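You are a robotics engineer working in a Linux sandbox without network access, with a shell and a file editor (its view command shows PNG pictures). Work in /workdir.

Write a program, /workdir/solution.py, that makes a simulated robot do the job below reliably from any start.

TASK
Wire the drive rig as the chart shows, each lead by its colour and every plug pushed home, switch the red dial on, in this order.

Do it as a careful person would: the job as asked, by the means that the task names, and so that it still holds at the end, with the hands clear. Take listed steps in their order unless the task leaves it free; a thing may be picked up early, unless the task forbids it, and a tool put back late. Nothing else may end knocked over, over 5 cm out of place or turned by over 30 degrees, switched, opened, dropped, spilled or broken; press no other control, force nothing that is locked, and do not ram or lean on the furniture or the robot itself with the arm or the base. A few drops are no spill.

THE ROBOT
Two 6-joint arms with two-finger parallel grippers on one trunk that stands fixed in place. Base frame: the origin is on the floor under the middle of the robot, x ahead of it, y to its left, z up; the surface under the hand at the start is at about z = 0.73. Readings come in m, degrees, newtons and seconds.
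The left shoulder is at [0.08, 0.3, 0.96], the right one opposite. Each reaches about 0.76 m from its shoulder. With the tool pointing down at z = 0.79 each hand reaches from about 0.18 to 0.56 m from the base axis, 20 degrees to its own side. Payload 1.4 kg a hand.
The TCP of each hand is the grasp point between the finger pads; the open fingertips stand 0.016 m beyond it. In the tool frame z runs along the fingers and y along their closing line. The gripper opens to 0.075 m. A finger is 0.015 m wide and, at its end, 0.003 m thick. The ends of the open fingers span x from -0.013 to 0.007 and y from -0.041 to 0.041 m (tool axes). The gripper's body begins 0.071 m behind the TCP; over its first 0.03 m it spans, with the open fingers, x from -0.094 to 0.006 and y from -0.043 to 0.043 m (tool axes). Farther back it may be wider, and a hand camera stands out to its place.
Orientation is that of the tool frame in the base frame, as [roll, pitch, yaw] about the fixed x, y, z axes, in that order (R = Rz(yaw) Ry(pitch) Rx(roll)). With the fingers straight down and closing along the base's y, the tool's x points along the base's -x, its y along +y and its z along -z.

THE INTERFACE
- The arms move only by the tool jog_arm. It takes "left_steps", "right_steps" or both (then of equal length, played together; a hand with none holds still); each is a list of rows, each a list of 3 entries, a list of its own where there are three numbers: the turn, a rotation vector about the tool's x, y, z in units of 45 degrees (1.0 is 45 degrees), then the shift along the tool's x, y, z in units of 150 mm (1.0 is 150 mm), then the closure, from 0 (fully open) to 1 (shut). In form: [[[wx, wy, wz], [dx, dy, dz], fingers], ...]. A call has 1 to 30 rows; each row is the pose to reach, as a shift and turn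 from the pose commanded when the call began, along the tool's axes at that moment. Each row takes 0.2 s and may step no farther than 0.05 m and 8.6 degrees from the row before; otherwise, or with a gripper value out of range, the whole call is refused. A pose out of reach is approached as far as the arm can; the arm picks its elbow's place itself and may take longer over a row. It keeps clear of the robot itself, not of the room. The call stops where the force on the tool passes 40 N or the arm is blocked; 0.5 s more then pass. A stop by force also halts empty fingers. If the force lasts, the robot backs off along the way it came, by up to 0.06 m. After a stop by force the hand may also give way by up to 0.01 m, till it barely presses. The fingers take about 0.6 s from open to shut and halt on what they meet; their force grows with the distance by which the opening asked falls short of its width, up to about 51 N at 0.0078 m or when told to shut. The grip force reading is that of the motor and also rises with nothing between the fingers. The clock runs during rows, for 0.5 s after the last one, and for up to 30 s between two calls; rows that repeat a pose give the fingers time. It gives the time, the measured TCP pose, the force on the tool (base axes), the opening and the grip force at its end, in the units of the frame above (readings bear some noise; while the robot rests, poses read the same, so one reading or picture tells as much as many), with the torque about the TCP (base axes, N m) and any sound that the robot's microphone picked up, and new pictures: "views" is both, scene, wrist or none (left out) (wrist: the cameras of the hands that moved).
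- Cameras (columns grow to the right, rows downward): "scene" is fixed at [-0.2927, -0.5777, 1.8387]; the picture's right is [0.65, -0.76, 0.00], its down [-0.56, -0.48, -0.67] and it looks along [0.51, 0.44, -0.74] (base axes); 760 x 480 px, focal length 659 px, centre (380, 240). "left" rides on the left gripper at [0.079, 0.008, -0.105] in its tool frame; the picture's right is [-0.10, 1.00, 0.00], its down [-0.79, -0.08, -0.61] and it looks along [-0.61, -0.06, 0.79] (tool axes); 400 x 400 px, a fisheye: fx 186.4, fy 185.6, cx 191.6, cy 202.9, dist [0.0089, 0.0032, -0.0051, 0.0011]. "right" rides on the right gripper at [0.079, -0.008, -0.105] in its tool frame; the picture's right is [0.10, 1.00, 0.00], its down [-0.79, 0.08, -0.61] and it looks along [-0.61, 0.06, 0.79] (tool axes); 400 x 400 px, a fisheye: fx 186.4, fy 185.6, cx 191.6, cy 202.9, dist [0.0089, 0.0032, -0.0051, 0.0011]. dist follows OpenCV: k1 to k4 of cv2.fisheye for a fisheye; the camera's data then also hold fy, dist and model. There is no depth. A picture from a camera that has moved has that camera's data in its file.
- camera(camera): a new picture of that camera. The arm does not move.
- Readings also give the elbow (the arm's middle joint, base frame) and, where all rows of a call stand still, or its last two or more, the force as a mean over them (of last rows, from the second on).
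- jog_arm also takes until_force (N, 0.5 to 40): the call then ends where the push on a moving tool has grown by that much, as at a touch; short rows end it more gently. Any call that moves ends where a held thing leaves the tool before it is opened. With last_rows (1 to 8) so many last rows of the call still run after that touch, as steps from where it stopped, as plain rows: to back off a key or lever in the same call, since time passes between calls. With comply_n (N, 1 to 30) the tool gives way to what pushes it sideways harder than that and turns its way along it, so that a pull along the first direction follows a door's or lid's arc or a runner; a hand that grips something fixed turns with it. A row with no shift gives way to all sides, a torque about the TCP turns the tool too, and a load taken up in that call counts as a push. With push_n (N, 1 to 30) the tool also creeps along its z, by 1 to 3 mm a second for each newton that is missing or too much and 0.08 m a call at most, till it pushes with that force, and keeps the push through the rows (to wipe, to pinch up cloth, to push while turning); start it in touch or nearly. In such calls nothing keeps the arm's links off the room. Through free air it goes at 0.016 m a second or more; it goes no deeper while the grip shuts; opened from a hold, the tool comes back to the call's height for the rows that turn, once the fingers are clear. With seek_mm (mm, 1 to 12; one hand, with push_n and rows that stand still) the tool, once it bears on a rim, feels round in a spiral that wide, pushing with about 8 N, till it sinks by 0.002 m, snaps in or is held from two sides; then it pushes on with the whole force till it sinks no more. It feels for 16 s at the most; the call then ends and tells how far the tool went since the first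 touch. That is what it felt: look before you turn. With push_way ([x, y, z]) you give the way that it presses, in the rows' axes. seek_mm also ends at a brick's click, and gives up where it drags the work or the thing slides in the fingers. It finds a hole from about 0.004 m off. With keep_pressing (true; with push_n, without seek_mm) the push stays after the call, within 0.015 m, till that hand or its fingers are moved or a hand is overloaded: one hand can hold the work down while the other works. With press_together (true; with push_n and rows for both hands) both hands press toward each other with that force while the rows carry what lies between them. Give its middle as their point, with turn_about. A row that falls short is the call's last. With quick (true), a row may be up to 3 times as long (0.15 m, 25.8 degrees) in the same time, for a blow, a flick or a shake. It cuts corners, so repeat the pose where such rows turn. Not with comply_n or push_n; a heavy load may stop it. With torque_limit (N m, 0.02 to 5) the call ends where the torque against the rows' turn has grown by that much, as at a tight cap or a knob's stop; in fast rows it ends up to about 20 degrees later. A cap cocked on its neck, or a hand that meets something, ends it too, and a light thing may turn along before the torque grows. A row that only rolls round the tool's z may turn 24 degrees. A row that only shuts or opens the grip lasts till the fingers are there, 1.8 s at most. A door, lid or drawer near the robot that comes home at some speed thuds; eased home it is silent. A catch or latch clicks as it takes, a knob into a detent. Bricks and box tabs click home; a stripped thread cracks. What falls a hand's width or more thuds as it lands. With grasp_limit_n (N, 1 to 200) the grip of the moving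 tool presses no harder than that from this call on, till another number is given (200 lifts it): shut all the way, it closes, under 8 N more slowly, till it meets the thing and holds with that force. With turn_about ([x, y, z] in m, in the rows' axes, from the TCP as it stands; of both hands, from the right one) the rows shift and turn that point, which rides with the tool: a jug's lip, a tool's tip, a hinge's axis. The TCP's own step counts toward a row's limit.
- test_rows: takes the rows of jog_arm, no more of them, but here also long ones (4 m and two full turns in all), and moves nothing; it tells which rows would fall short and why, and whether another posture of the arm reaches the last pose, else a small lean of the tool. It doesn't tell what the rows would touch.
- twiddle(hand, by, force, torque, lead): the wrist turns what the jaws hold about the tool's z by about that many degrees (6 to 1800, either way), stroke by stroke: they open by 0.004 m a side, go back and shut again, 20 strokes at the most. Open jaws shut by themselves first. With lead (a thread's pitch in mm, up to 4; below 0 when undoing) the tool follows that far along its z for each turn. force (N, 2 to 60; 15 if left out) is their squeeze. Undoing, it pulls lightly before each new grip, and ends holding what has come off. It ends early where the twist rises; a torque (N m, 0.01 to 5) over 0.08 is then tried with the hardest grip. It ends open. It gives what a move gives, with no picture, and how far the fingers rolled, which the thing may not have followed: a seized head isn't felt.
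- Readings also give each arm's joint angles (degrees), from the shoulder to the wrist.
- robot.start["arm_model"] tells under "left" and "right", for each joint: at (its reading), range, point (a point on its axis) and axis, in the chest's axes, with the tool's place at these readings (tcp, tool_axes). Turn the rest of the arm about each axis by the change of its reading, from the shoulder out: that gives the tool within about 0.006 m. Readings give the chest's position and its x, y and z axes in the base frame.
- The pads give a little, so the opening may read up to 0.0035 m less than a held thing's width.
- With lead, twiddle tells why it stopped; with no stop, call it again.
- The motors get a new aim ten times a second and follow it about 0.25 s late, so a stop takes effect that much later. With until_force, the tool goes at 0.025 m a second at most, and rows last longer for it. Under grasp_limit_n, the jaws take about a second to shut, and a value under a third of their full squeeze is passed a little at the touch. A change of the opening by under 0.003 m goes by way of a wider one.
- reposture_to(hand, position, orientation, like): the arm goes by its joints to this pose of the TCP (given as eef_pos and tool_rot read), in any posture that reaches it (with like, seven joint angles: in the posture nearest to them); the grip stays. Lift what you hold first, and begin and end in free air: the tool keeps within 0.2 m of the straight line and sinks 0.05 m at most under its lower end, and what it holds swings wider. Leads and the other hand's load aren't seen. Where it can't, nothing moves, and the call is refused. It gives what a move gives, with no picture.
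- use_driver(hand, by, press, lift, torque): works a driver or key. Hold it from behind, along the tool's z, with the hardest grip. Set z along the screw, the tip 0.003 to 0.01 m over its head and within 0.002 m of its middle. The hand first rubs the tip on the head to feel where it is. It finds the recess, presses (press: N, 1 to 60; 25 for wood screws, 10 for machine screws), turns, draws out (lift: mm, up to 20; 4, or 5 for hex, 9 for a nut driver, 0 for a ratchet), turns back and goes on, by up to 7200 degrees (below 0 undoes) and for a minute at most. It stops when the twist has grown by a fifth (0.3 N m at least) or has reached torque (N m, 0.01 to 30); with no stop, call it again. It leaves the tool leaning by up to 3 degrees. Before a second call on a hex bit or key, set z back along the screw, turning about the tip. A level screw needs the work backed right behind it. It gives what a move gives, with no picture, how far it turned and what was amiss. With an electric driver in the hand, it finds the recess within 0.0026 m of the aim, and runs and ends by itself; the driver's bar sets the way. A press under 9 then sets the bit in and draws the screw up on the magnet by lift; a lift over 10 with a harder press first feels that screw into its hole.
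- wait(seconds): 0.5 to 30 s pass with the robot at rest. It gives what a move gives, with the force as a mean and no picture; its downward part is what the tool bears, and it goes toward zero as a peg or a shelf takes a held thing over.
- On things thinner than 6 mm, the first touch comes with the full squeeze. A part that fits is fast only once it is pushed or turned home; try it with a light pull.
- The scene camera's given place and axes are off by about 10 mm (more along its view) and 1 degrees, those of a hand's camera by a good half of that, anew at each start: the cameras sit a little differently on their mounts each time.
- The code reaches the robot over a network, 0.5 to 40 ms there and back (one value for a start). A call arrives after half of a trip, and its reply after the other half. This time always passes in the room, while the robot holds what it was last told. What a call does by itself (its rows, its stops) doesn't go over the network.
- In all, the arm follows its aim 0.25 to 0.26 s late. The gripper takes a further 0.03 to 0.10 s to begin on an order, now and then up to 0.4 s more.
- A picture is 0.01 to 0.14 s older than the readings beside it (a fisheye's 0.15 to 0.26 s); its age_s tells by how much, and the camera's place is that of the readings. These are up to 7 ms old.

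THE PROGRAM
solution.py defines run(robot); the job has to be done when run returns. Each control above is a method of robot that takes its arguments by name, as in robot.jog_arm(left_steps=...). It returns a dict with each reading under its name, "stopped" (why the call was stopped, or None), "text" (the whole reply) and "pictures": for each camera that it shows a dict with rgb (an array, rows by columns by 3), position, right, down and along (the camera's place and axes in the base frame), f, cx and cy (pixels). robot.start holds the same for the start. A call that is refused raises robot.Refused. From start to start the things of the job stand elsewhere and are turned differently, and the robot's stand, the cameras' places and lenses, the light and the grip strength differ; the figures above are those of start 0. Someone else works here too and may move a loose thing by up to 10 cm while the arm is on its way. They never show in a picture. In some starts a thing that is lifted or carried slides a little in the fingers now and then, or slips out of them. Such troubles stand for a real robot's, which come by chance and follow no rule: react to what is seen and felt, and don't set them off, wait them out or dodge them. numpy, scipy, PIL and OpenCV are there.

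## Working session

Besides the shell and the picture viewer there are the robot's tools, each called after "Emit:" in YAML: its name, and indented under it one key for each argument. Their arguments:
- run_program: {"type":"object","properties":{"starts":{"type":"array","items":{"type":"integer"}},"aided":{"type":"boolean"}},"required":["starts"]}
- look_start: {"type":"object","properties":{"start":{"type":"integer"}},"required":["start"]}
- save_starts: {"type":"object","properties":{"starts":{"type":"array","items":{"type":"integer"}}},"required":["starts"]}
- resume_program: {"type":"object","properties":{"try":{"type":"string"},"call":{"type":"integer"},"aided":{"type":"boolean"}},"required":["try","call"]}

Start 0 reads:
t: 0.0
left_eef_pos: [0.3931, 0.2971, 0.8869]
left_tool_rot: [-179.8, -1.4, 179.4]
left_force: [-0.4, 0.2, -0.7]
left_moment: [0.0, 0.02, -0.01]
left_gripper_width: 0.075
left_finger_force: 0.1
left_joint angles: [0.4, 27.1, 0.0, 92.5, 61.8, 89.8, -0.2]
left_elbow: [0.1998, 0.2989, 1.195]
right_eef_pos: [0.3988, -0.2996, 0.8823]
right_tool_rot: [-179.7, 0.0, -179.6]
right_force: [-0.7, -0.6, 0.0]
right_moment: [0.0, 0.01, -0.03]
right_gripper_width: 0.075
right_finger_force: 0.1
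right_joint angles: [0.2, 27.3, 0.0, 93.1, 59.6, 90.3, -0.2]
right_elbow: [0.2011, -0.2989, 1.1949]
chest position: [-0.0001, -0.0001, 0.96]
chest axes: [[1.0, 0.0, 0.0], [0.0, 1.0, 0.0], [0.0, 0.0, 1.0]]
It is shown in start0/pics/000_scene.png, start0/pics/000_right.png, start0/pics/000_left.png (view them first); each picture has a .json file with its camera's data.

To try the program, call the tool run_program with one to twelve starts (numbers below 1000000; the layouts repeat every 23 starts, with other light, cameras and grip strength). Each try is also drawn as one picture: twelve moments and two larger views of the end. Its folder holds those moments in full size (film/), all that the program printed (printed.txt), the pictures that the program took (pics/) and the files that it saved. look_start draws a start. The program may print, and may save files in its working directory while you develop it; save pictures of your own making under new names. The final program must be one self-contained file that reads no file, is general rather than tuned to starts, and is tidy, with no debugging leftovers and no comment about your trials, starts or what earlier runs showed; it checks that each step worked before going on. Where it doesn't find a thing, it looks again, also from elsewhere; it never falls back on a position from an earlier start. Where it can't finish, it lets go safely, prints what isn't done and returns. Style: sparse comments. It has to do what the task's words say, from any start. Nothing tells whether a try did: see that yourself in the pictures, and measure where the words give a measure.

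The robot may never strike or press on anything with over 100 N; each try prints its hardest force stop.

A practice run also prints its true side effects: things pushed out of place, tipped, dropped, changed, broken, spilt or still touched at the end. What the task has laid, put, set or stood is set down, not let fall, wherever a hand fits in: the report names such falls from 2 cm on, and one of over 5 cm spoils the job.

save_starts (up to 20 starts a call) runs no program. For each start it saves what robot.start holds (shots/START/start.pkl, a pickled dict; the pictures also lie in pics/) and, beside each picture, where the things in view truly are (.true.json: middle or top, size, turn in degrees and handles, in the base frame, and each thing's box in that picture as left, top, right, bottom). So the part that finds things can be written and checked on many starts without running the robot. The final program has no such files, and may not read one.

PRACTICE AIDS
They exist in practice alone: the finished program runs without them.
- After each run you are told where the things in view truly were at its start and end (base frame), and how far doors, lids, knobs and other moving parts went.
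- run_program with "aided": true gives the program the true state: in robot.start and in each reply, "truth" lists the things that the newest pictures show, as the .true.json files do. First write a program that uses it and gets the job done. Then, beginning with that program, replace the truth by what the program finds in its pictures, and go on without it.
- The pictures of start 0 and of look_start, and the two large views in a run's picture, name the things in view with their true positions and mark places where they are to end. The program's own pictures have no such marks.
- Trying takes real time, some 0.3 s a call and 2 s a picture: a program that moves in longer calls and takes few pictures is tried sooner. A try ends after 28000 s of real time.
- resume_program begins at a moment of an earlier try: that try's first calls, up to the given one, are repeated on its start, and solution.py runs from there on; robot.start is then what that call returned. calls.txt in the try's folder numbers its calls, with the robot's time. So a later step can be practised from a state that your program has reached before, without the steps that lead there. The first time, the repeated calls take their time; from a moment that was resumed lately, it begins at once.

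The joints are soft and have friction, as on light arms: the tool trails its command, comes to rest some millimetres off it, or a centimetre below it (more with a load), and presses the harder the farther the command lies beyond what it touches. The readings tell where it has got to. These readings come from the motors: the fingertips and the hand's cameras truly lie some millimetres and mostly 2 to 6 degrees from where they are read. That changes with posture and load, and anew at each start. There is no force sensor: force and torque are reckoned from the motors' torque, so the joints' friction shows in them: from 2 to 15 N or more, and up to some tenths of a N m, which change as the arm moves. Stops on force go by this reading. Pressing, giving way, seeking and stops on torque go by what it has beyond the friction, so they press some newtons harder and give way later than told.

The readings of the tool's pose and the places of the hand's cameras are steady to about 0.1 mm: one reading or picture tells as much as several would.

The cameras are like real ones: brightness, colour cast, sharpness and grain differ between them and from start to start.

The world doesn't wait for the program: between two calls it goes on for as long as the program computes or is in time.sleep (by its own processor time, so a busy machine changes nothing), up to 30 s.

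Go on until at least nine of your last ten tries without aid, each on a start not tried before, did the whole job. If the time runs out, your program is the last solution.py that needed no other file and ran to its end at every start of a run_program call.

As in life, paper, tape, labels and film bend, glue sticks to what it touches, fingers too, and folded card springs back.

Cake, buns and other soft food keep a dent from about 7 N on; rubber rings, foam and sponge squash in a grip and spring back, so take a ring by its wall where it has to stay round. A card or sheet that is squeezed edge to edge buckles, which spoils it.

```bash
cd /workdir; ls -laR . | head -50; cat start0/pics/*.json; nproc; free -g; python3 -c "import cv2, scipy, numpy; print(cv2.__version__, scipy.__version__, numpy.__version__)"
```

```text
.:
total 16
drwxr-xr-x  4 agent agent 4096 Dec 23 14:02 .
drwxr-xr-x 22 root  root  4096 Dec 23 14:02 ..
drwxr-xr-x  2 agent agent 4096 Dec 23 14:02 pics
drwxr-xr-x  3 agent agent 4096 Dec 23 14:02 start0

./pics:
total 8
drwxr-xr-x 2 agent agent 4096 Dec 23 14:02 .
drwxr-xr-x 4 agent agent 4096 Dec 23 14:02 ..

./start0:
total 12
drwxr-xr-x 3 agent agent 4096 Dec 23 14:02 .
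drwxr-xr-x 4 agent agent 4096 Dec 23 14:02 ..
drwxr-xr-x 2 agent agent 4096 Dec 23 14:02 pics

./start0/pics:
total 964
drwxr-xr-x 2 agent agent   4096 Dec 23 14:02 .
drwxr-xr-x 3 agent agent   4096 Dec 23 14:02 ..
-rw-r--r-- 1 agent agent    274 Jan  1  1970 000_left.json
-rw-r--r-- 1 agent agent 224331 Jan  1  1970 000_left.png
-rw-r--r-- 1 agent agent    276 Jan  1  1970 000_right.json
-rw-r--r-- 1 agent agent 209454 Jan  1  1970 000_right.png
-rw-r--r-- 1 agent agent    200 Jan  1  1970 000_scene.json
-rw-r--r-- 1 agent agent 525481 Jan  1  1970 000_scene.png
{"position": [0.3165, 0.3064, 0.9934], "right": [0.107, 0.9942, -0.0074], "down": [0.8004, -0.0817, 0.5938], "along": [0.5897, -0.0695, -0.8046], "f": 186.4, "cx": 191.6, "cy": 202.9, "fy": 185.6, "dist": [0.0089, 0.0032, -0.0051, 0.0011], "model": "fisheye", "age_s": 0.18}{"position": [0.3194, -0.3077, 0.9872], "right": [-0.1051, 0.9945, -0.0063], "down": [0.7859, 0.0868, 0.6123], "along": [0.6095, 0.0594, -0.7906], "f": 186.4, "cx": 191.6, "cy": 202.9, "fy": 185.6, "dist": [0.0089, 0.0032, -0.0051, 0.0011], "model": "fisheye", "age_s": 0.216}{"position": [-0.2927, -0.5777, 1.8387], "right": [0.6512, -0.7589, 0.0], "down": [-0.5604, -0.4808, -0.6744], "along": [0.5118, 0.4392, -0.7384], "f": 659.4, "cx": 380.0, "cy": 240.0, "age_s": 0.132}2
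               total        used        free      shared  buff/cache   available
Mem:               3           0           3           0           0           3
Swap:              0           0           0
4.12.0 1.16.1 2.3.5
```

View /workdir/start0/pics/000_scene.png

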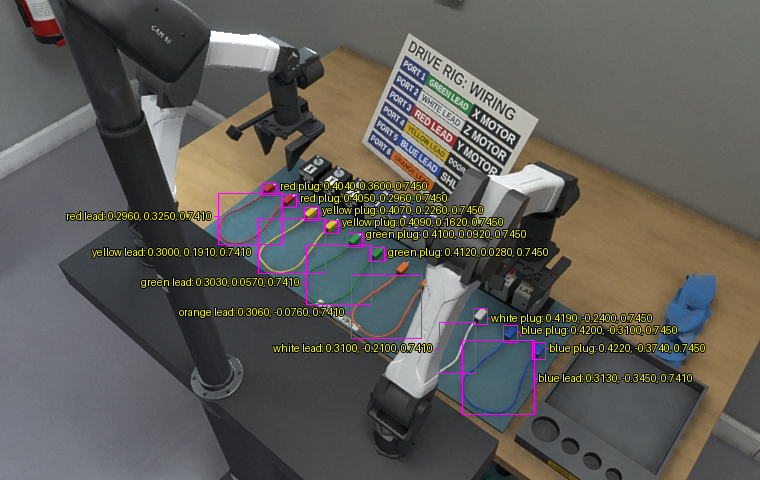

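View /workdir/start0/pics/000_right.png

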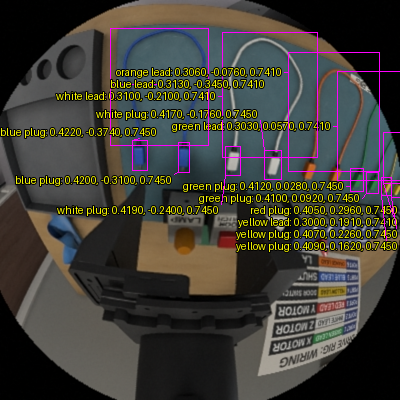

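View /workdir/start0/pics/000_left.png

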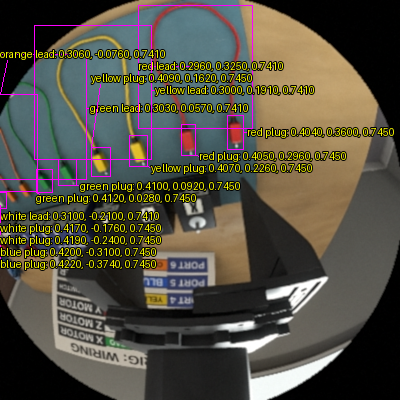

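Emit:
save_starts:
  starts: [0,1,2,3,4,5,6,7,8,9,10,11]

```text
shots/0: start.pkl, pics/000_scene.true.json, pics/000_right.true.json, pics/000_left.true.json
shots/1: start.pkl, pics/000_scene.true.json, pics/000_right.true.json, pics/000_left.true.json
shots/2: start.pkl, pics/000_scene.true.json, pics/000_right.true.json, pics/000_left.true.json
shots/3: start.pkl, pics/000_scene.true.json, pics/000_right.true.json, pics/000_left.true.json
shots/4: start.pkl, pics/000_scene.true.json, pics/000_right.true.json, pics/000_left.true.json
shots/5: start.pkl, pics/000_scene.true.json, pics/000_right.true.json, pics/000_left.true.json
shots/6: start.pkl, pics/000_scene.true.json, pics/000_right.true.json, pics/000_left.true.json
shots/7: start.pkl, pics/000_scene.true.json, pics/000_right.true.json, pics/000_left.true.json
shots/8: start.pkl, pics/000_scene.true.json, pics/000_right.true.json, pics/000_left.true.json
shots/9: start.pkl, pics/000_scene.true.json, pics/000_right.true.json, pics/000_left.true.json
shots/10: start.pkl, pics/000_scene.true.json, pics/000_right.true.json, pics/000_left.true.json
shots/11: start.pkl, pics/000_scene.true.json, pics/000_right.true.json, pics/000_left.true.json
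```

Emit:
save_starts:
  starts: [12,13,14,15,16,17,18,19,20,21,22]

```text
shots/12: start.pkl, pics/000_scene.true.json, pics/000_right.true.json, pics/000_left.true.json
shots/13: start.pkl, pics/000_scene.true.json, pics/000_right.true.json, pics/000_left.true.json
shots/14: start.pkl, pics/000_scene.true.json, pics/000_right.true.json, pics/000_left.true.json
shots/15: start.pkl, pics/000_scene.true.json, pics/000_right.true.json, pics/000_left.true.json
shots/16: start.pkl, pics/000_scene.true.json, pics/000_right.true.json, pics/000_left.true.json
shots/17: start.pkl, pics/000_scene.true.json, pics/000_right.true.json, pics/000_left.true.json
shots/18: start.pkl, pics/000_scene.true.json, pics/000_right.true.json, pics/000_left.true.json
shots/19: start.pkl, pics/000_scene.true.json, pics/000_right.true.json, pics/000_left.true.json
shots/20: start.pkl, pics/000_scene.true.json, pics/000_right.true.json, pics/000_left.true.json
shots/21: start.pkl, pics/000_scene.true.json, pics/000_right.true.json, pics/000_left.true.json
shots/22: start.pkl, pics/000_scene.true.json, pics/000_right.true.json, pics/000_left.true.json
```

```bash
cd /workdir; ls -R shots/0; cat shots/0/pics/000_scene.true.json; python3 -c "
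import pickle
d=pickle.load(open('shots/0/start.pkl','rb'))
for k,v in d.items():
    if k!='pictures': print(k,':',v)
for k,v in d['pictures'].items(): print(k,{a:(b if a!='rgb' else b.shape) for a,b in v.items()})
"
```

```text
shots/0:
pics
start.pkl

shots/0/pics:
000_left.json
000_left.png
000_left.true.json
000_right.json
000_right.png
000_right.true.json
000_scene.json
000_scene.png
000_scene.true.json
{"time_s": 0.0, "things": [{"name": "green lead", "centre": [0.303, 0.057, 0.741], "corners": [[0.239, 0.032, 0.74], [0.391, 0.028, 0.745], [0.39, 0.092, 0.745], [0.263, 0.101, 0.74]], "top_z": 0.745, "box": [306, 245, 371, 304]}, {"name": "green plug", "centre": [0.41, 0.092, 0.745], "size": [0.015, 0.015, 0.046], "yaw": 91.0, "tilt": 90, "foot_top_z": [0.738, 0.753], "box": [347, 233, 362, 247]}, {"name": "green plug", "centre": [0.412, 0.028, 0.745], "size": [0.015, 0.015, 0.046], "yaw": 91.0, "tilt": 90, "foot_top_z": [0.738, 0.753], "box": [370, 247, 384, 261]}, {"name": "red lead", "centre": [0.296, 0.325, 0.741], "corners": [[0.238, 0.355, 0.74], [0.239, 0.292, 0.74], [0.385, 0.296, 0.745], [0.383, 0.36, 0.745]], "top_z": 0.745, "box": [218, 193, 282, 244]}, {"name": "red plug", "centre": [0.404, 0.36, 0.745], "size": [0.015, 0.015, 0.046], "yaw": 91.0, "tilt": 90, "foot_top_z": [0.738, 0.753], "box": [262, 183, 276, 195]}, {"name": "red plug", "centre": [0.405, 0.296, 0.745], "size": [0.015, 0.015, 0.046], "yaw": 91.0, "tilt": 90, "foot_top_z": [0.738, 0.753], "box": [281, 194, 296, 207]}, {"name": "white lead", "centre": [0.31, -0.21, 0.741], "corners": [[0.245, -0.236, 0.74], [0.398, -0.24, 0.745], [0.396, -0.176, 0.745], [0.27, -0.167, 0.74]], "top_z": 0.745, "box": [439, 322, 475, 373]}, {"name": "white plug", "centre": [0.417, -0.176, 0.745], "size": [0.015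, 0.015, 0.046], "yaw": 91.0, "tilt": 90, "foot_top_z": [0.738, 0.753]}, {"name": "white plug", "centre": [0.419, -0.24, 0.745], "size": [0.015, 0.015, 0.046], "yaw": 91.0, "tilt": 90, "foot_top_z": [0.738, 0.753], "box": [473, 308, 487, 324]}, {"name": "blue lead", "centre": [0.313, -0.345, 0.741], "corners": [[0.256, -0.31, 0.74], [0.262, -0.384, 0.74], [0.401, -0.374, 0.745], [0.4, -0.31, 0.745]], "top_z": 0.745, "box": [462, 340, 534, 414]}, {"name": "blue plug", "centre": [0.42, -0.31, 0.745], "size": [0.015, 0.015, 0.046], "yaw": 91.0, "tilt": 90, "foot_top_z": [0.738, 0.753], "box": [503, 325, 517, 342]}, {"name": "blue plug", "centre": [0.422, -0.374, 0.745], "size": [0.015, 0.015, 0.046], "yaw": 91.0, "tilt": 90, "foot_top_z": [0.738, 0.753], "box": [532, 342, 545, 359]}, {"name": "yellow lead", "centre": [0.3, 0.191, 0.741], "corners": [[0.246, 0.23, 0.74], [0.245, 0.154, 0.74], [0.388, 0.162, 0.745], [0.386, 0.226, 0.745]], "top_z": 0.745, "box": [258, 218, 325, 273]}, {"name": "yellow plug", "centre": [0.407, 0.226, 0.745], "size": [0.015, 0.015, 0.046], "yaw": 91.0, "tilt": 90, "foot_top_z": [0.738, 0.753], "box": [304, 207, 318, 220]}, {"name": "yellow plug", "centre": [0.409, 0.162, 0.745], "size": [0.015, 0.015, 0.046], "yaw": 91.0, "tilt": 90, "foot_top_z": [0.738, 0.753], "box": [324, 220, 338, 233]}, {"name": "orange lead", "centre": [0.306, -0.076, 0.741], "corners": [[0.253, -0.038, 0.74], [0.251, -0.114, 0.74], [0.395, -0.106, 0.745], [0.393, -0.042, 0.745]], "top_z": 0.745, "box": [351, 275, 421, 338]}]}stopped : None
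text : t: 0.0
left_eef_pos: [0.3931, 0.2971, 0.8869]
left_tool_rot: [-179.8, -1.4, 179.4]
left_force: [-0.4, 0.2, -0.7]
left_moment: [0.0, 0.02, -0.01]
left_gripper_width: 0.075
left_finger_force: 0.1
left_joint angles: [0.4, 27.1, 0.0, 92.5, 61.8, 89.8, -0.2]
left_elbow: [0.1998, 0.2989, 1.195]
right_eef_pos: [0.3988, -0.2996, 0.8823]
right_tool_rot: [-179.7, 0.0, -179.6]
right_force: [-0.7, -0.6, 0.0]
right_moment: [0.0, 0.01, -0.03]
right_gripper_width: 0.075
right_finger_force: 0.1
right_joint angles: [0.2, 27.3, 0.0, 93.1, 59.6, 90.3, -0.2]
right_elbow: [0.2011, -0.2989, 1.1949]
chest position: [-0.0001, -0.0001, 0.96]
chest axes: [[1.0, 0.0, 0.0], [0.0, 1.0, 0.0], [0.0, 0.0, 1.0]]
t : 0.0
left_eef_pos : [0.3931, 0.2971, 0.8869]
left_tool_rot : [-179.8, -1.4, 179.4]
left_force : [-0.4, 0.2, -0.7]
left_moment : [0.0, 0.02, -0.01]
left_gripper_width : 0.075
left_finger_force : 0.1
left_joint angles : [0.4, 27.1, 0.0, 92.5, 61.8, 89.8, -0.2]
left_elbow : [0.1998, 0.2989, 1.195]
right_eef_pos : [0.3988, -0.2996, 0.8823]
right_tool_rot : [-179.7, 0.0, -179.6]
right_force : [-0.7, -0.6, 0.0]
right_moment : [0.0, 0.01, -0.03]
right_gripper_width : 0.075
right_finger_force : 0.1
right_joint angles : [0.2, 27.3, 0.0, 93.1, 59.6, 90.3, -0.2]
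right_elbow : [0.2011, -0.2989, 1.1949]
chest position : [-0.0001, -0.0001, 0.96]
chest axes : [[1.0, 0.0, 0.0], [0.0, 1.0, 0.0], [0.0, 0.0, 1.0]]
arm_model : {'left': {'at': [0.41, 27.11, 0.0, 92.48, 61.79, 89.81, -0.16], 'range': [[-148.0, 173.0], [-88.0, 118.0], [0.0, 0.0], [2.0, 175.0], [-88.0, 88.0], [2.0, 178.0], [-118.0, 118.0]], 'point': [[0.06, 0.3, -0.0409], [0.08, 0.2998, 0.0], [0.08, 0.2998, 0.0], [0.2003, 0.299, 0.235], [0.443, 0.2973, 0.1662], [0.4807, 0.297, 0.0912], [0.4403, 0.2972, 0.0569]], 'axis': [[0.0, 0.0, -1.0], [0.0071, 1.0, 0.0], [0.0, 0.0, 0.0], [0.0071, 1.0, 0.0], [0.0071, 1.0, 0.0], [0.9997, -0.0071, -0.0242], [0.0242, 0.0031, 0.9997]], 'slides': [False, False, False, False, False, False, False], 'tcp': [0.3932, 0.2972, -0.073], 'tool_axes': [[-0.9997, 0.0099, 0.0242], [0.0098, 0.9999, -0.0034], [-0.0242, -0.0031, -0.9997]]}, 'right': {'at': [0.23, 27.26, 0.0, 93.11, 59.61, 90.25, -0.2], 'range': [[-148.0, 173.0], [-88.0, 118.0], [0.0, 0.0], [2.0, 175.0], [-88.0, 88.0], [2.0, 178.0], [-118.0, 118.0]], 'point': [[0.06, -0.3, -0.0409], [0.08, -0.2999, 0.0], [0.08, -0.2999, 0.0], [0.2009, -0.2994, 0.2347], [0.4426, -0.2985, 0.1625], [0.4821, -0.2983, 0.0886], [0.4427, -0.2986, 0.0532]], 'axis': [[0.0, 0.0, 1.0], [-0.004, 1.0, 0.0], [0.0, 0.0, 0.0], [-0.004, 1.0, 0.0], [-0.004, 1.0, 0.0], [-1.0, -0.004, -0.0002], [0.0002, -0.0044, -1.0]], 'slides': [False, False, False, False, False, False, False], 'tcp': [0.3987, -0.2995, -0.0778], 'tool_axes': [[-1.0, -0.0074, -0.0002], [-0.0074, 1.0, -0.0044], [0.0002, -0.0044, -1.0]]}}
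scene {'position': array([-0.2927, -0.5777,  1.8387]), 'right': array([ 0.6512, -0.7589,  0.    ]), 'down': array([-0.5604, -0.4808, -0.6744]), 'along': array([ 0.5118,  0.4392, -0.7384]), 'f': 659.4, 'cx': 380.0, 'cy': 240.0, 'age_s': 0.132, 'rgb': (480, 760, 3)}
right {'position': array([ 0.3194, -0.3077,  0.9872]), 'right': array([-0.1051,  0.9945, -0.0063]), 'down': array([0.7859, 0.0868, 0.6123]), 'along': array([ 0.6095,  0.0594, -0.7906]), 'f': 186.4, 'cx': 191.6, 'cy': 202.9, 'fy': 185.6, 'dist': array([ 0.0089,  0.0032, -0.0051,  0.0011]), 'model': 'fisheye', 'age_s': 0.216, 'rgb': (400, 400, 3)}
left {'position': array([0.3165, 0.3064, 0.9934]), 'right': array([ 0.107 ,  0.9942, -0.0074]), 'down': array([ 0.8004, -0.0817,  0.5938]), 'along': array([ 0.5897, -0.0695, -0.8046]), 'f': 186.4, 'cx': 191.6, 'cy': 202.9, 'fy': 185.6, 'dist': array([ 0.0089,  0.0032, -0.0051,  0.0011]), 'model': 'fisheye', 'age_s': 0.18, 'rgb': (400, 400, 3)}
```

```bash
cd /workdir; mkdir -p dev v; cat > dev/mont.py <<'E'
import sys, cv2, numpy as np
def mont(ims, cols, out, scale=1):
    h=max(i.shape[0] for i in ims); w=max(i.shape[1] for i in ims)
    rows=(len(ims)+cols-1)//cols
    M=np.zeros((rows*h,cols*w,3),np.uint8)
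    for k,i in enumerate(ims):
        if i.ndim==2: i=cv2.cvtColor(i,cv2.COLOR_GRAY2BGR)
        M[k//cols*h:k//cols*h+i.shape[0],k%cols*w:k%cols*w+i.shape[1]]=i
    if scale!=1: M=cv2.resize(M,None,fx=scale,fy=scale,interpolation=cv2.INTER_CUBIC if scale>1 else cv2.INTER_AREA)
    cv2.imwrite(out,M)
if __name__=='__main__':
    out,cols,scale=sys.argv[1],int(sys.argv[2]),float(sys.argv[3])
    ims=[]
    for f in sys.argv[4:]:
        i=cv2.imread(f); cv2.putText(i,'/'.join(f.split('/')[-3:])[-28:],(2,12),0,0.4,(0,255,255),1); ims.append(i)
    mont(ims,cols,out,scale)
E
python3 dev/mont.py v/a.png 2 1.2 shots/{0,1,2,3,4,5}/pics/000_scene.png
python3 dev/mont.py v/b.png 2 1.2 shots/{6,7,8,9,10,11}/pics/000_scene.png
python3 dev/mont.py v/c.png 2 1.2 shots/{12,13,14,15,16,17}/pics/000_scene.png
python3 dev/mont.py v/d.png 2 1.2 shots/{18,19,20,21,22}/pics/000_scene.png
```

```text
(no output)
```

View /workdir/v/a.png

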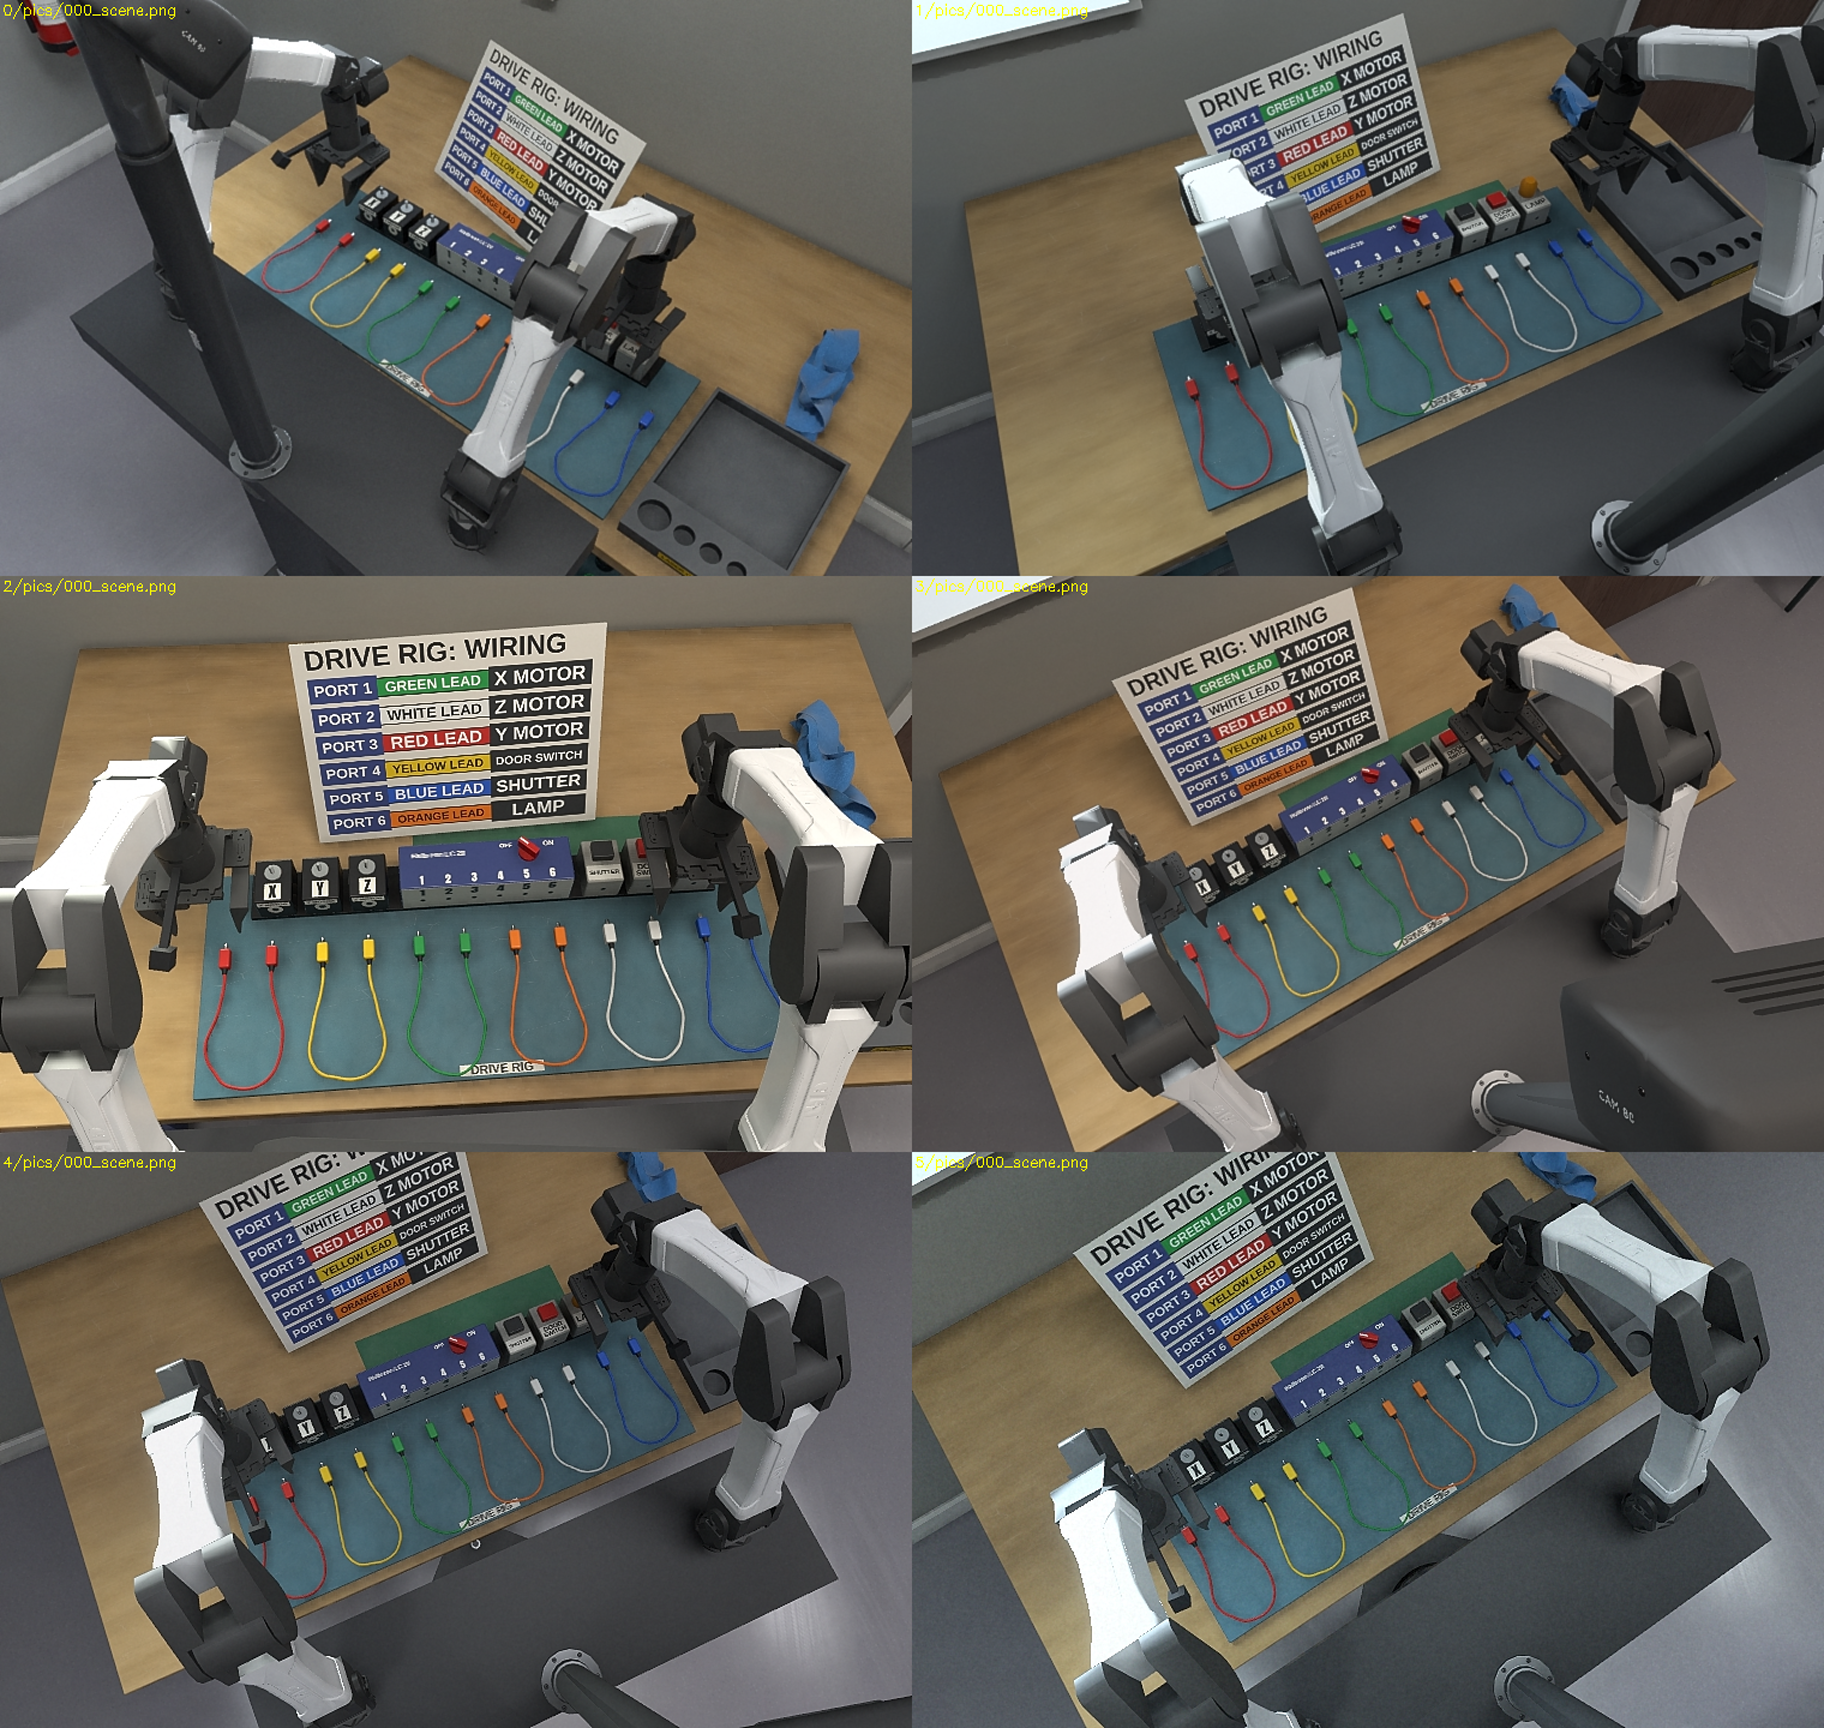

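View /workdir/v/b.png

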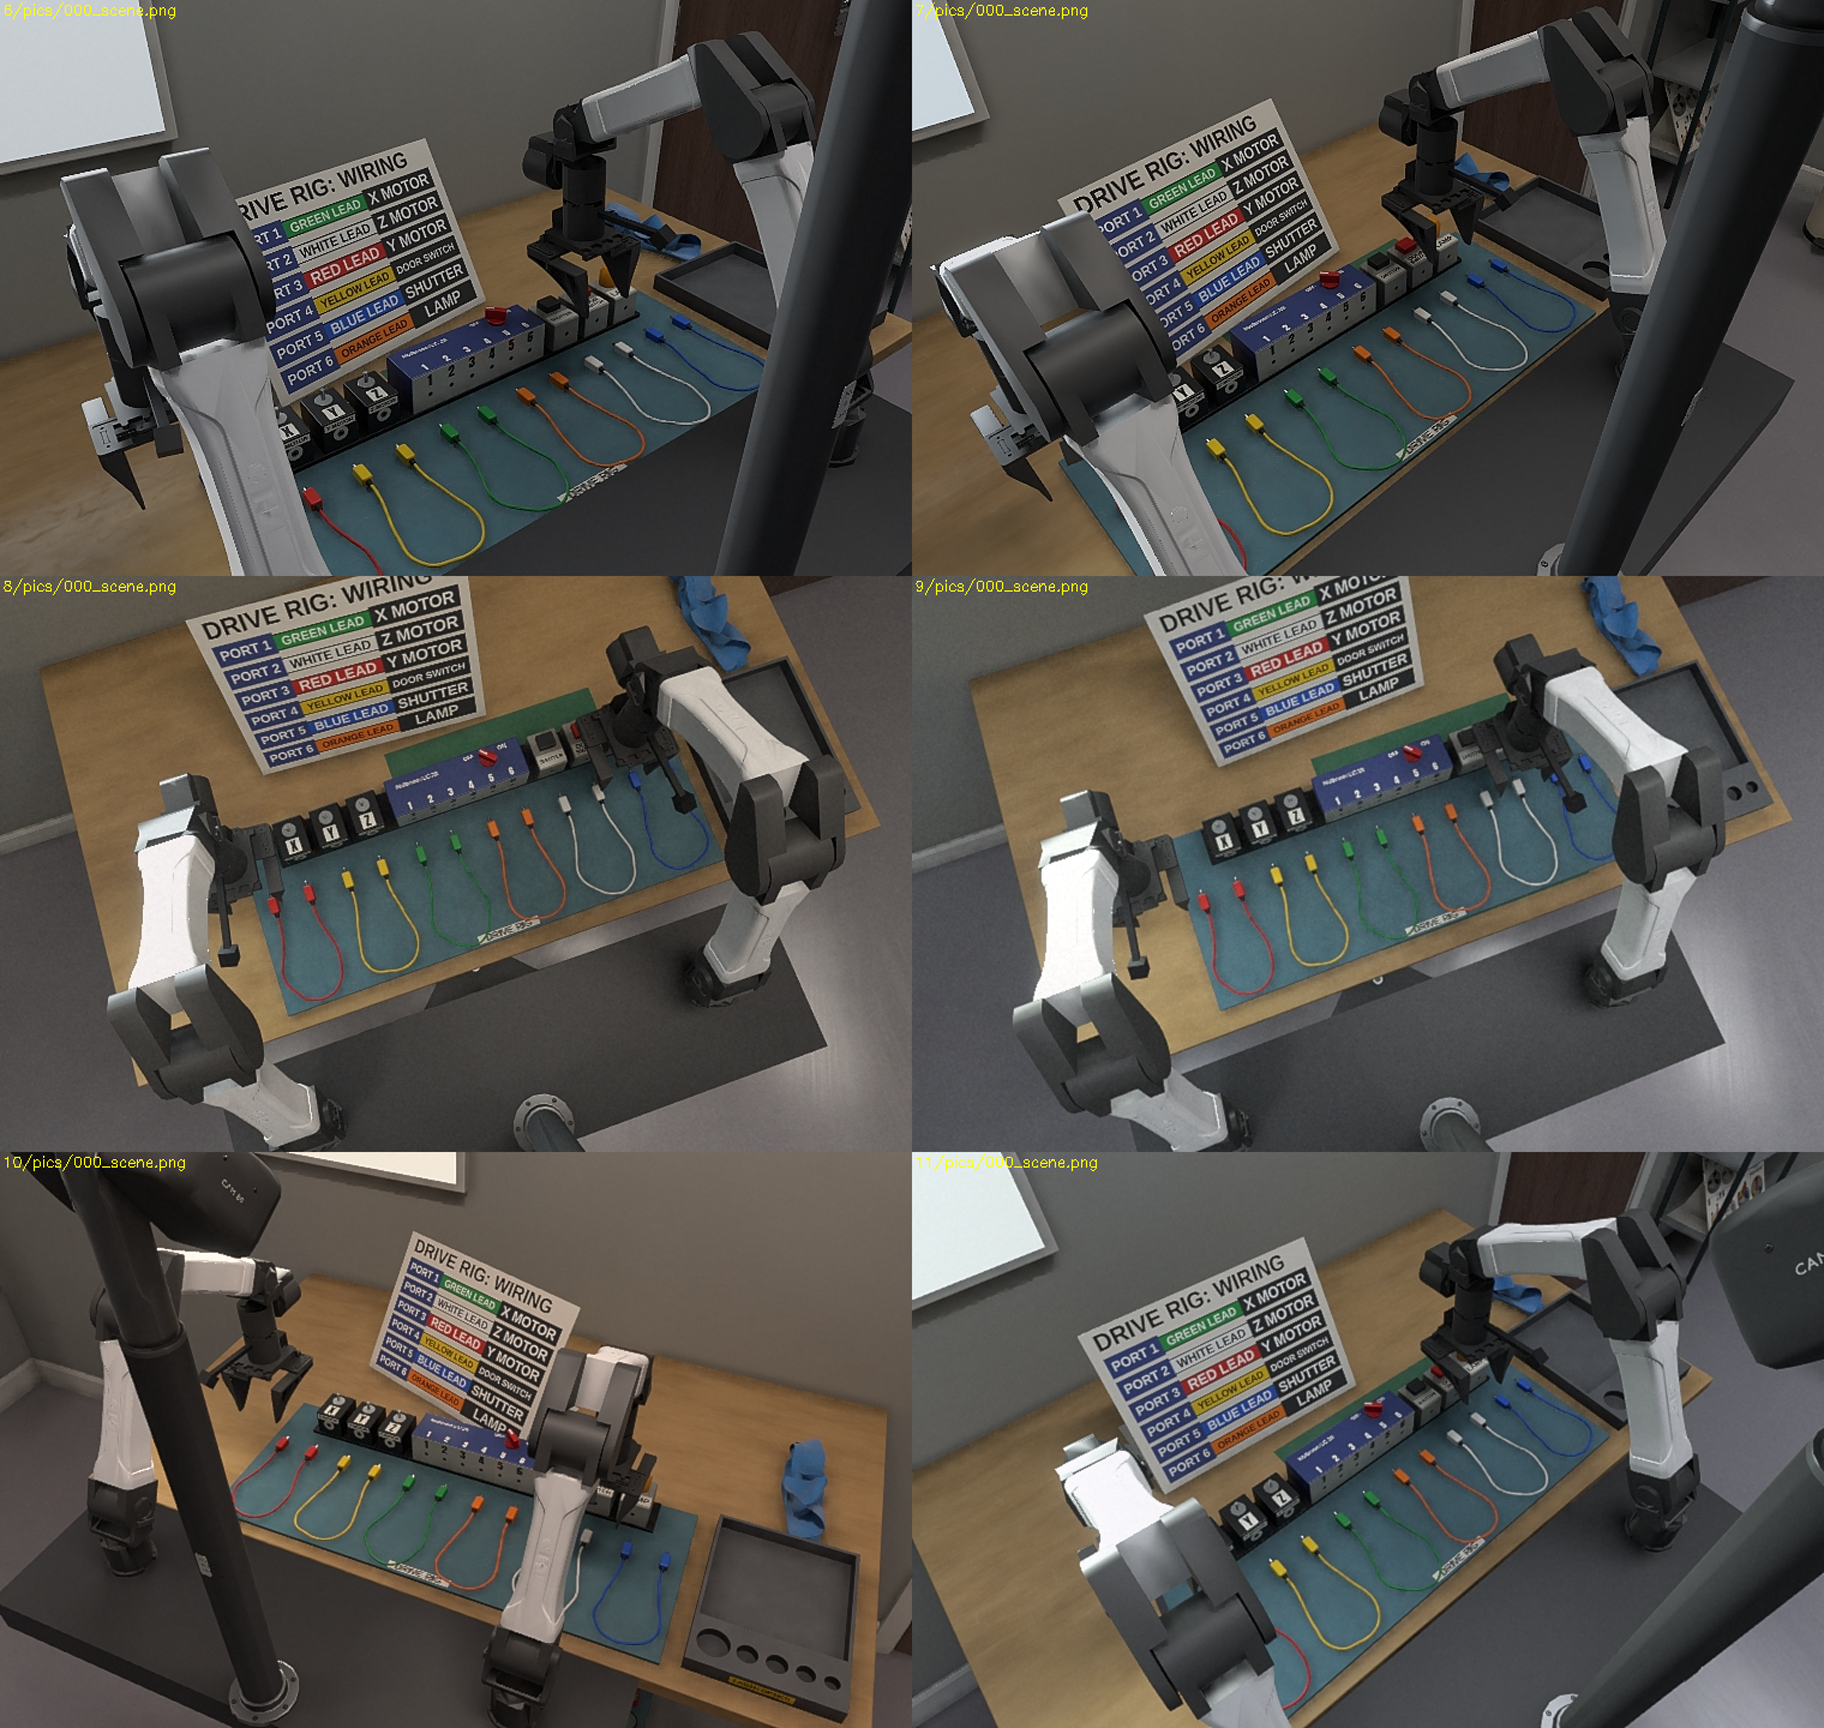

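```bash
cd /workdir; python3 dev/mont.py v/c.png 3 0.8 shots/{12,13,14,15,16,17,18,19,20,21,22}/pics/000_scene.png
python3 - <<'E'
import json,pickle,numpy as np
for s in range(23):
    T={}
    names=set()
    for c in ['scene','left','right']:
        for t in json.load(open(f'shots/{s}/pics/000_{c}.true.json'))['things']:
            names.add(t['name'])
            if 'plug' in t['name']: T[(t['name'],tuple(t['centre']))]=t
    d=pickle.load(open(f'shots/{s}/start.pkl','rb'))
    L=sorted(T.values(),key=lambda t:-t['centre'][1])
    print(s,len(L),L[0]['name'],L[0]['centre'],L[-1]['name'],L[-1]['centre'],set(t['yaw'] for t in L),set(tuple(t['size']) for t in L),d['chest position'],d['pictures']['scene']['position'],d['pictures']['scene']['f'],d['pictures']['left']['f'],[n for n in names if 'plug' not in n and 'lead' not in n])
E
```

```text
0 10 red plug [0.404, 0.36, 0.745] blue plug [0.422, -0.374, 0.745] {91.0} {(0.015, 0.015, 0.046)} [-0.0001, -0.0001, 0.96] [-0.2927 -0.5777  1.8387] 659.4 186.4 []
1 10 red plug [0.424, 0.422, 0.745] blue plug [0.416, -0.312, 0.745] {89.0} {(0.015, 0.015, 0.046)} [0.0002, -0.0, 0.9602] [-0.0715  0.3552  1.6591] 532.9 186.4 []
2 10 red plug [0.407, 0.308, 0.745] blue plug [0.422, -0.426, 0.745] {91.0} {(0.015, 0.015, 0.046)} [-0.0, 0.0001, 0.96] [0.005  0.0158 1.7825] 659.4 186.4 []
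3 10 red plug [0.413, 0.315, 0.745] blue plug [0.425, -0.419, 0.745] {91.0} {(0.015, 0.015, 0.046)} [-0.0, -0.0002, 0.9599] [0.0712 0.1534 1.7811] 502.6 186.4 []
4 10 red plug [0.404, 0.363, 0.745] blue plug [0.402, -0.371, 0.745] {90.0} {(0.015, 0.015, 0.046)} [0.0, 0.0, 0.96] [0.1529 0.1073 1.8042] 511.7 186.4 []
5 10 red plug [0.425, 0.317, 0.745] blue plug [0.425, -0.417, 0.745] {90.0} {(0.015, 0.015, 0.046)} [-0.0, 0.0, 0.96] [0.2065 0.1056 1.8128] 515.2 186.4 []
6 10 red plug [0.425, 0.217, 0.745] blue plug [0.425, -0.517, 0.745] {90.0} {(0.015, 0.015, 0.046)} [-0.0002, 0.0, 0.96] [-0.2204  0.3956  1.4332] 643.9 186.4 []
7 10 red plug [0.422, 0.268, 0.745] blue plug [0.414, -0.466, 0.745] {89.0} {(0.015, 0.015, 0.046)} [-0.0001, 0.0001, 0.96] [-0.1471  0.3802  1.5298] 584.6 186.4 []
8 10 red plug [0.413, 0.308, 0.745] blue plug [0.419, -0.426, 0.745] {90.0} {(0.015, 0.015, 0.046)} [0.0001, 0.0, 0.96] [0.1872 0.0523 1.8245] 524.3 186.4 []
9 10 red plug [0.424, 0.257, 0.745] blue plug [0.43, -0.477, 0.745] {90.0} {(0.015, 0.015, 0.046)} [0.0002, -0.0001, 0.96] [0.1585 0.0511 1.8215] 520.0 186.4 []
10 10 red plug [0.456, 0.315, 0.745] blue plug [0.464, -0.419, 0.745] {91.0} {(0.015, 0.015, 0.046)} [0.0001, 0.0001, 0.96] [-0.4295 -0.4362  1.779 ] 659.4 186.4 []
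11 10 red plug [0.407, 0.261, 0.745] blue plug [0.425, -0.473, 0.745] {91.0} {(0.015, 0.015, 0.046)} [0.0001, -0.0001, 0.96] [-0.028   0.3136  1.6589] 528.4 186.4 []
12 10 red plug [0.424, 0.307, 0.745] blue plug [0.435, -0.427, 0.745] {91.0} {(0.015, 0.015, 0.046)} [0.0001, -0.0, 0.96] [0.178  0.0221 1.8224] 525.2 186.4 []
13 10 red plug [0.409, 0.415, 0.745] blue plug [0.414, -0.319, 0.745] {90.0} {(0.015, 0.015, 0.046)} [0.0001, -0.0, 0.96] [ 0.2373 -0.0536  1.8238] 598.5 186.4 []
14 10 red plug [0.477, 0.257, 0.745] blue plug [0.481, -0.477, 0.745] {90.0} {(0.015, 0.015, 0.046)} [-0.0001, -0.0001, 0.96] [ 0.0192 -0.0043  1.469 ] 285.1 186.4 []
15 10 red plug [0.425, 0.317, 0.745] blue plug [0.425, -0.417, 0.745] {90.0} {(0.015, 0.015, 0.046)} [0.0, 0.0, 0.9599] [0.0508 0.1058 1.7841] 520.4 186.4 []
16 10 red plug [0.475, 0.317, 0.745] blue plug [0.475, -0.417, 0.745] {90.0} {(0.015, 0.015, 0.046)} [0.0, -0.0, 0.9601] [0.0524 0.5831 1.9768] 659.4 186.4 []
17 10 red plug [0.461, 0.261, 0.745] blue plug [0.47, -0.473, 0.745] {91.0} {(0.015, 0.015, 0.046)} [-0.0, -0.0, 0.9599] [0.1846 0.0504 1.8216] 526.0 186.4 []
18 10 red plug [0.474, 0.31, 0.745] blue plug [0.465, -0.424, 0.745] {89.0} {(0.015, 0.015, 0.046)} [-0.0001, -0.0001, 0.9599] [0.0684 0.7795 1.1002] 622.0 186.4 []
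19 10 red plug [0.424, 0.311, 0.745] blue plug [0.434, -0.423, 0.745] {91.0} {(0.015, 0.015, 0.046)} [0.0, -0.0, 0.9601] [-0.0775  0.8509  2.2636] 659.4 186.4 []
20 10 red plug [0.401, 0.323, 0.745] blue plug [0.415, -0.411, 0.745] {91.0} {(0.015, 0.015, 0.046)} [-0.0, -0.0001, 0.9599] [-0.047   0.3998  1.6193] 525.0 186.4 []
21 10 red plug [0.421, 0.307, 0.745] blue plug [0.413, -0.427, 0.745] {89.0} {(0.015, 0.015, 0.046)} [-0.0001, 0.0, 0.96] [0.103  0.1794 1.7796] 498.5 186.4 []
22 10 red plug [0.404, 0.318, 0.745] blue plug [0.423, -0.416, 0.745] {91.0} {(0.015, 0.015, 0.046)} [-0.0001, -0.0, 0.9599] [0.1235 0.0726 1.7958] 542.6 186.4 []
```

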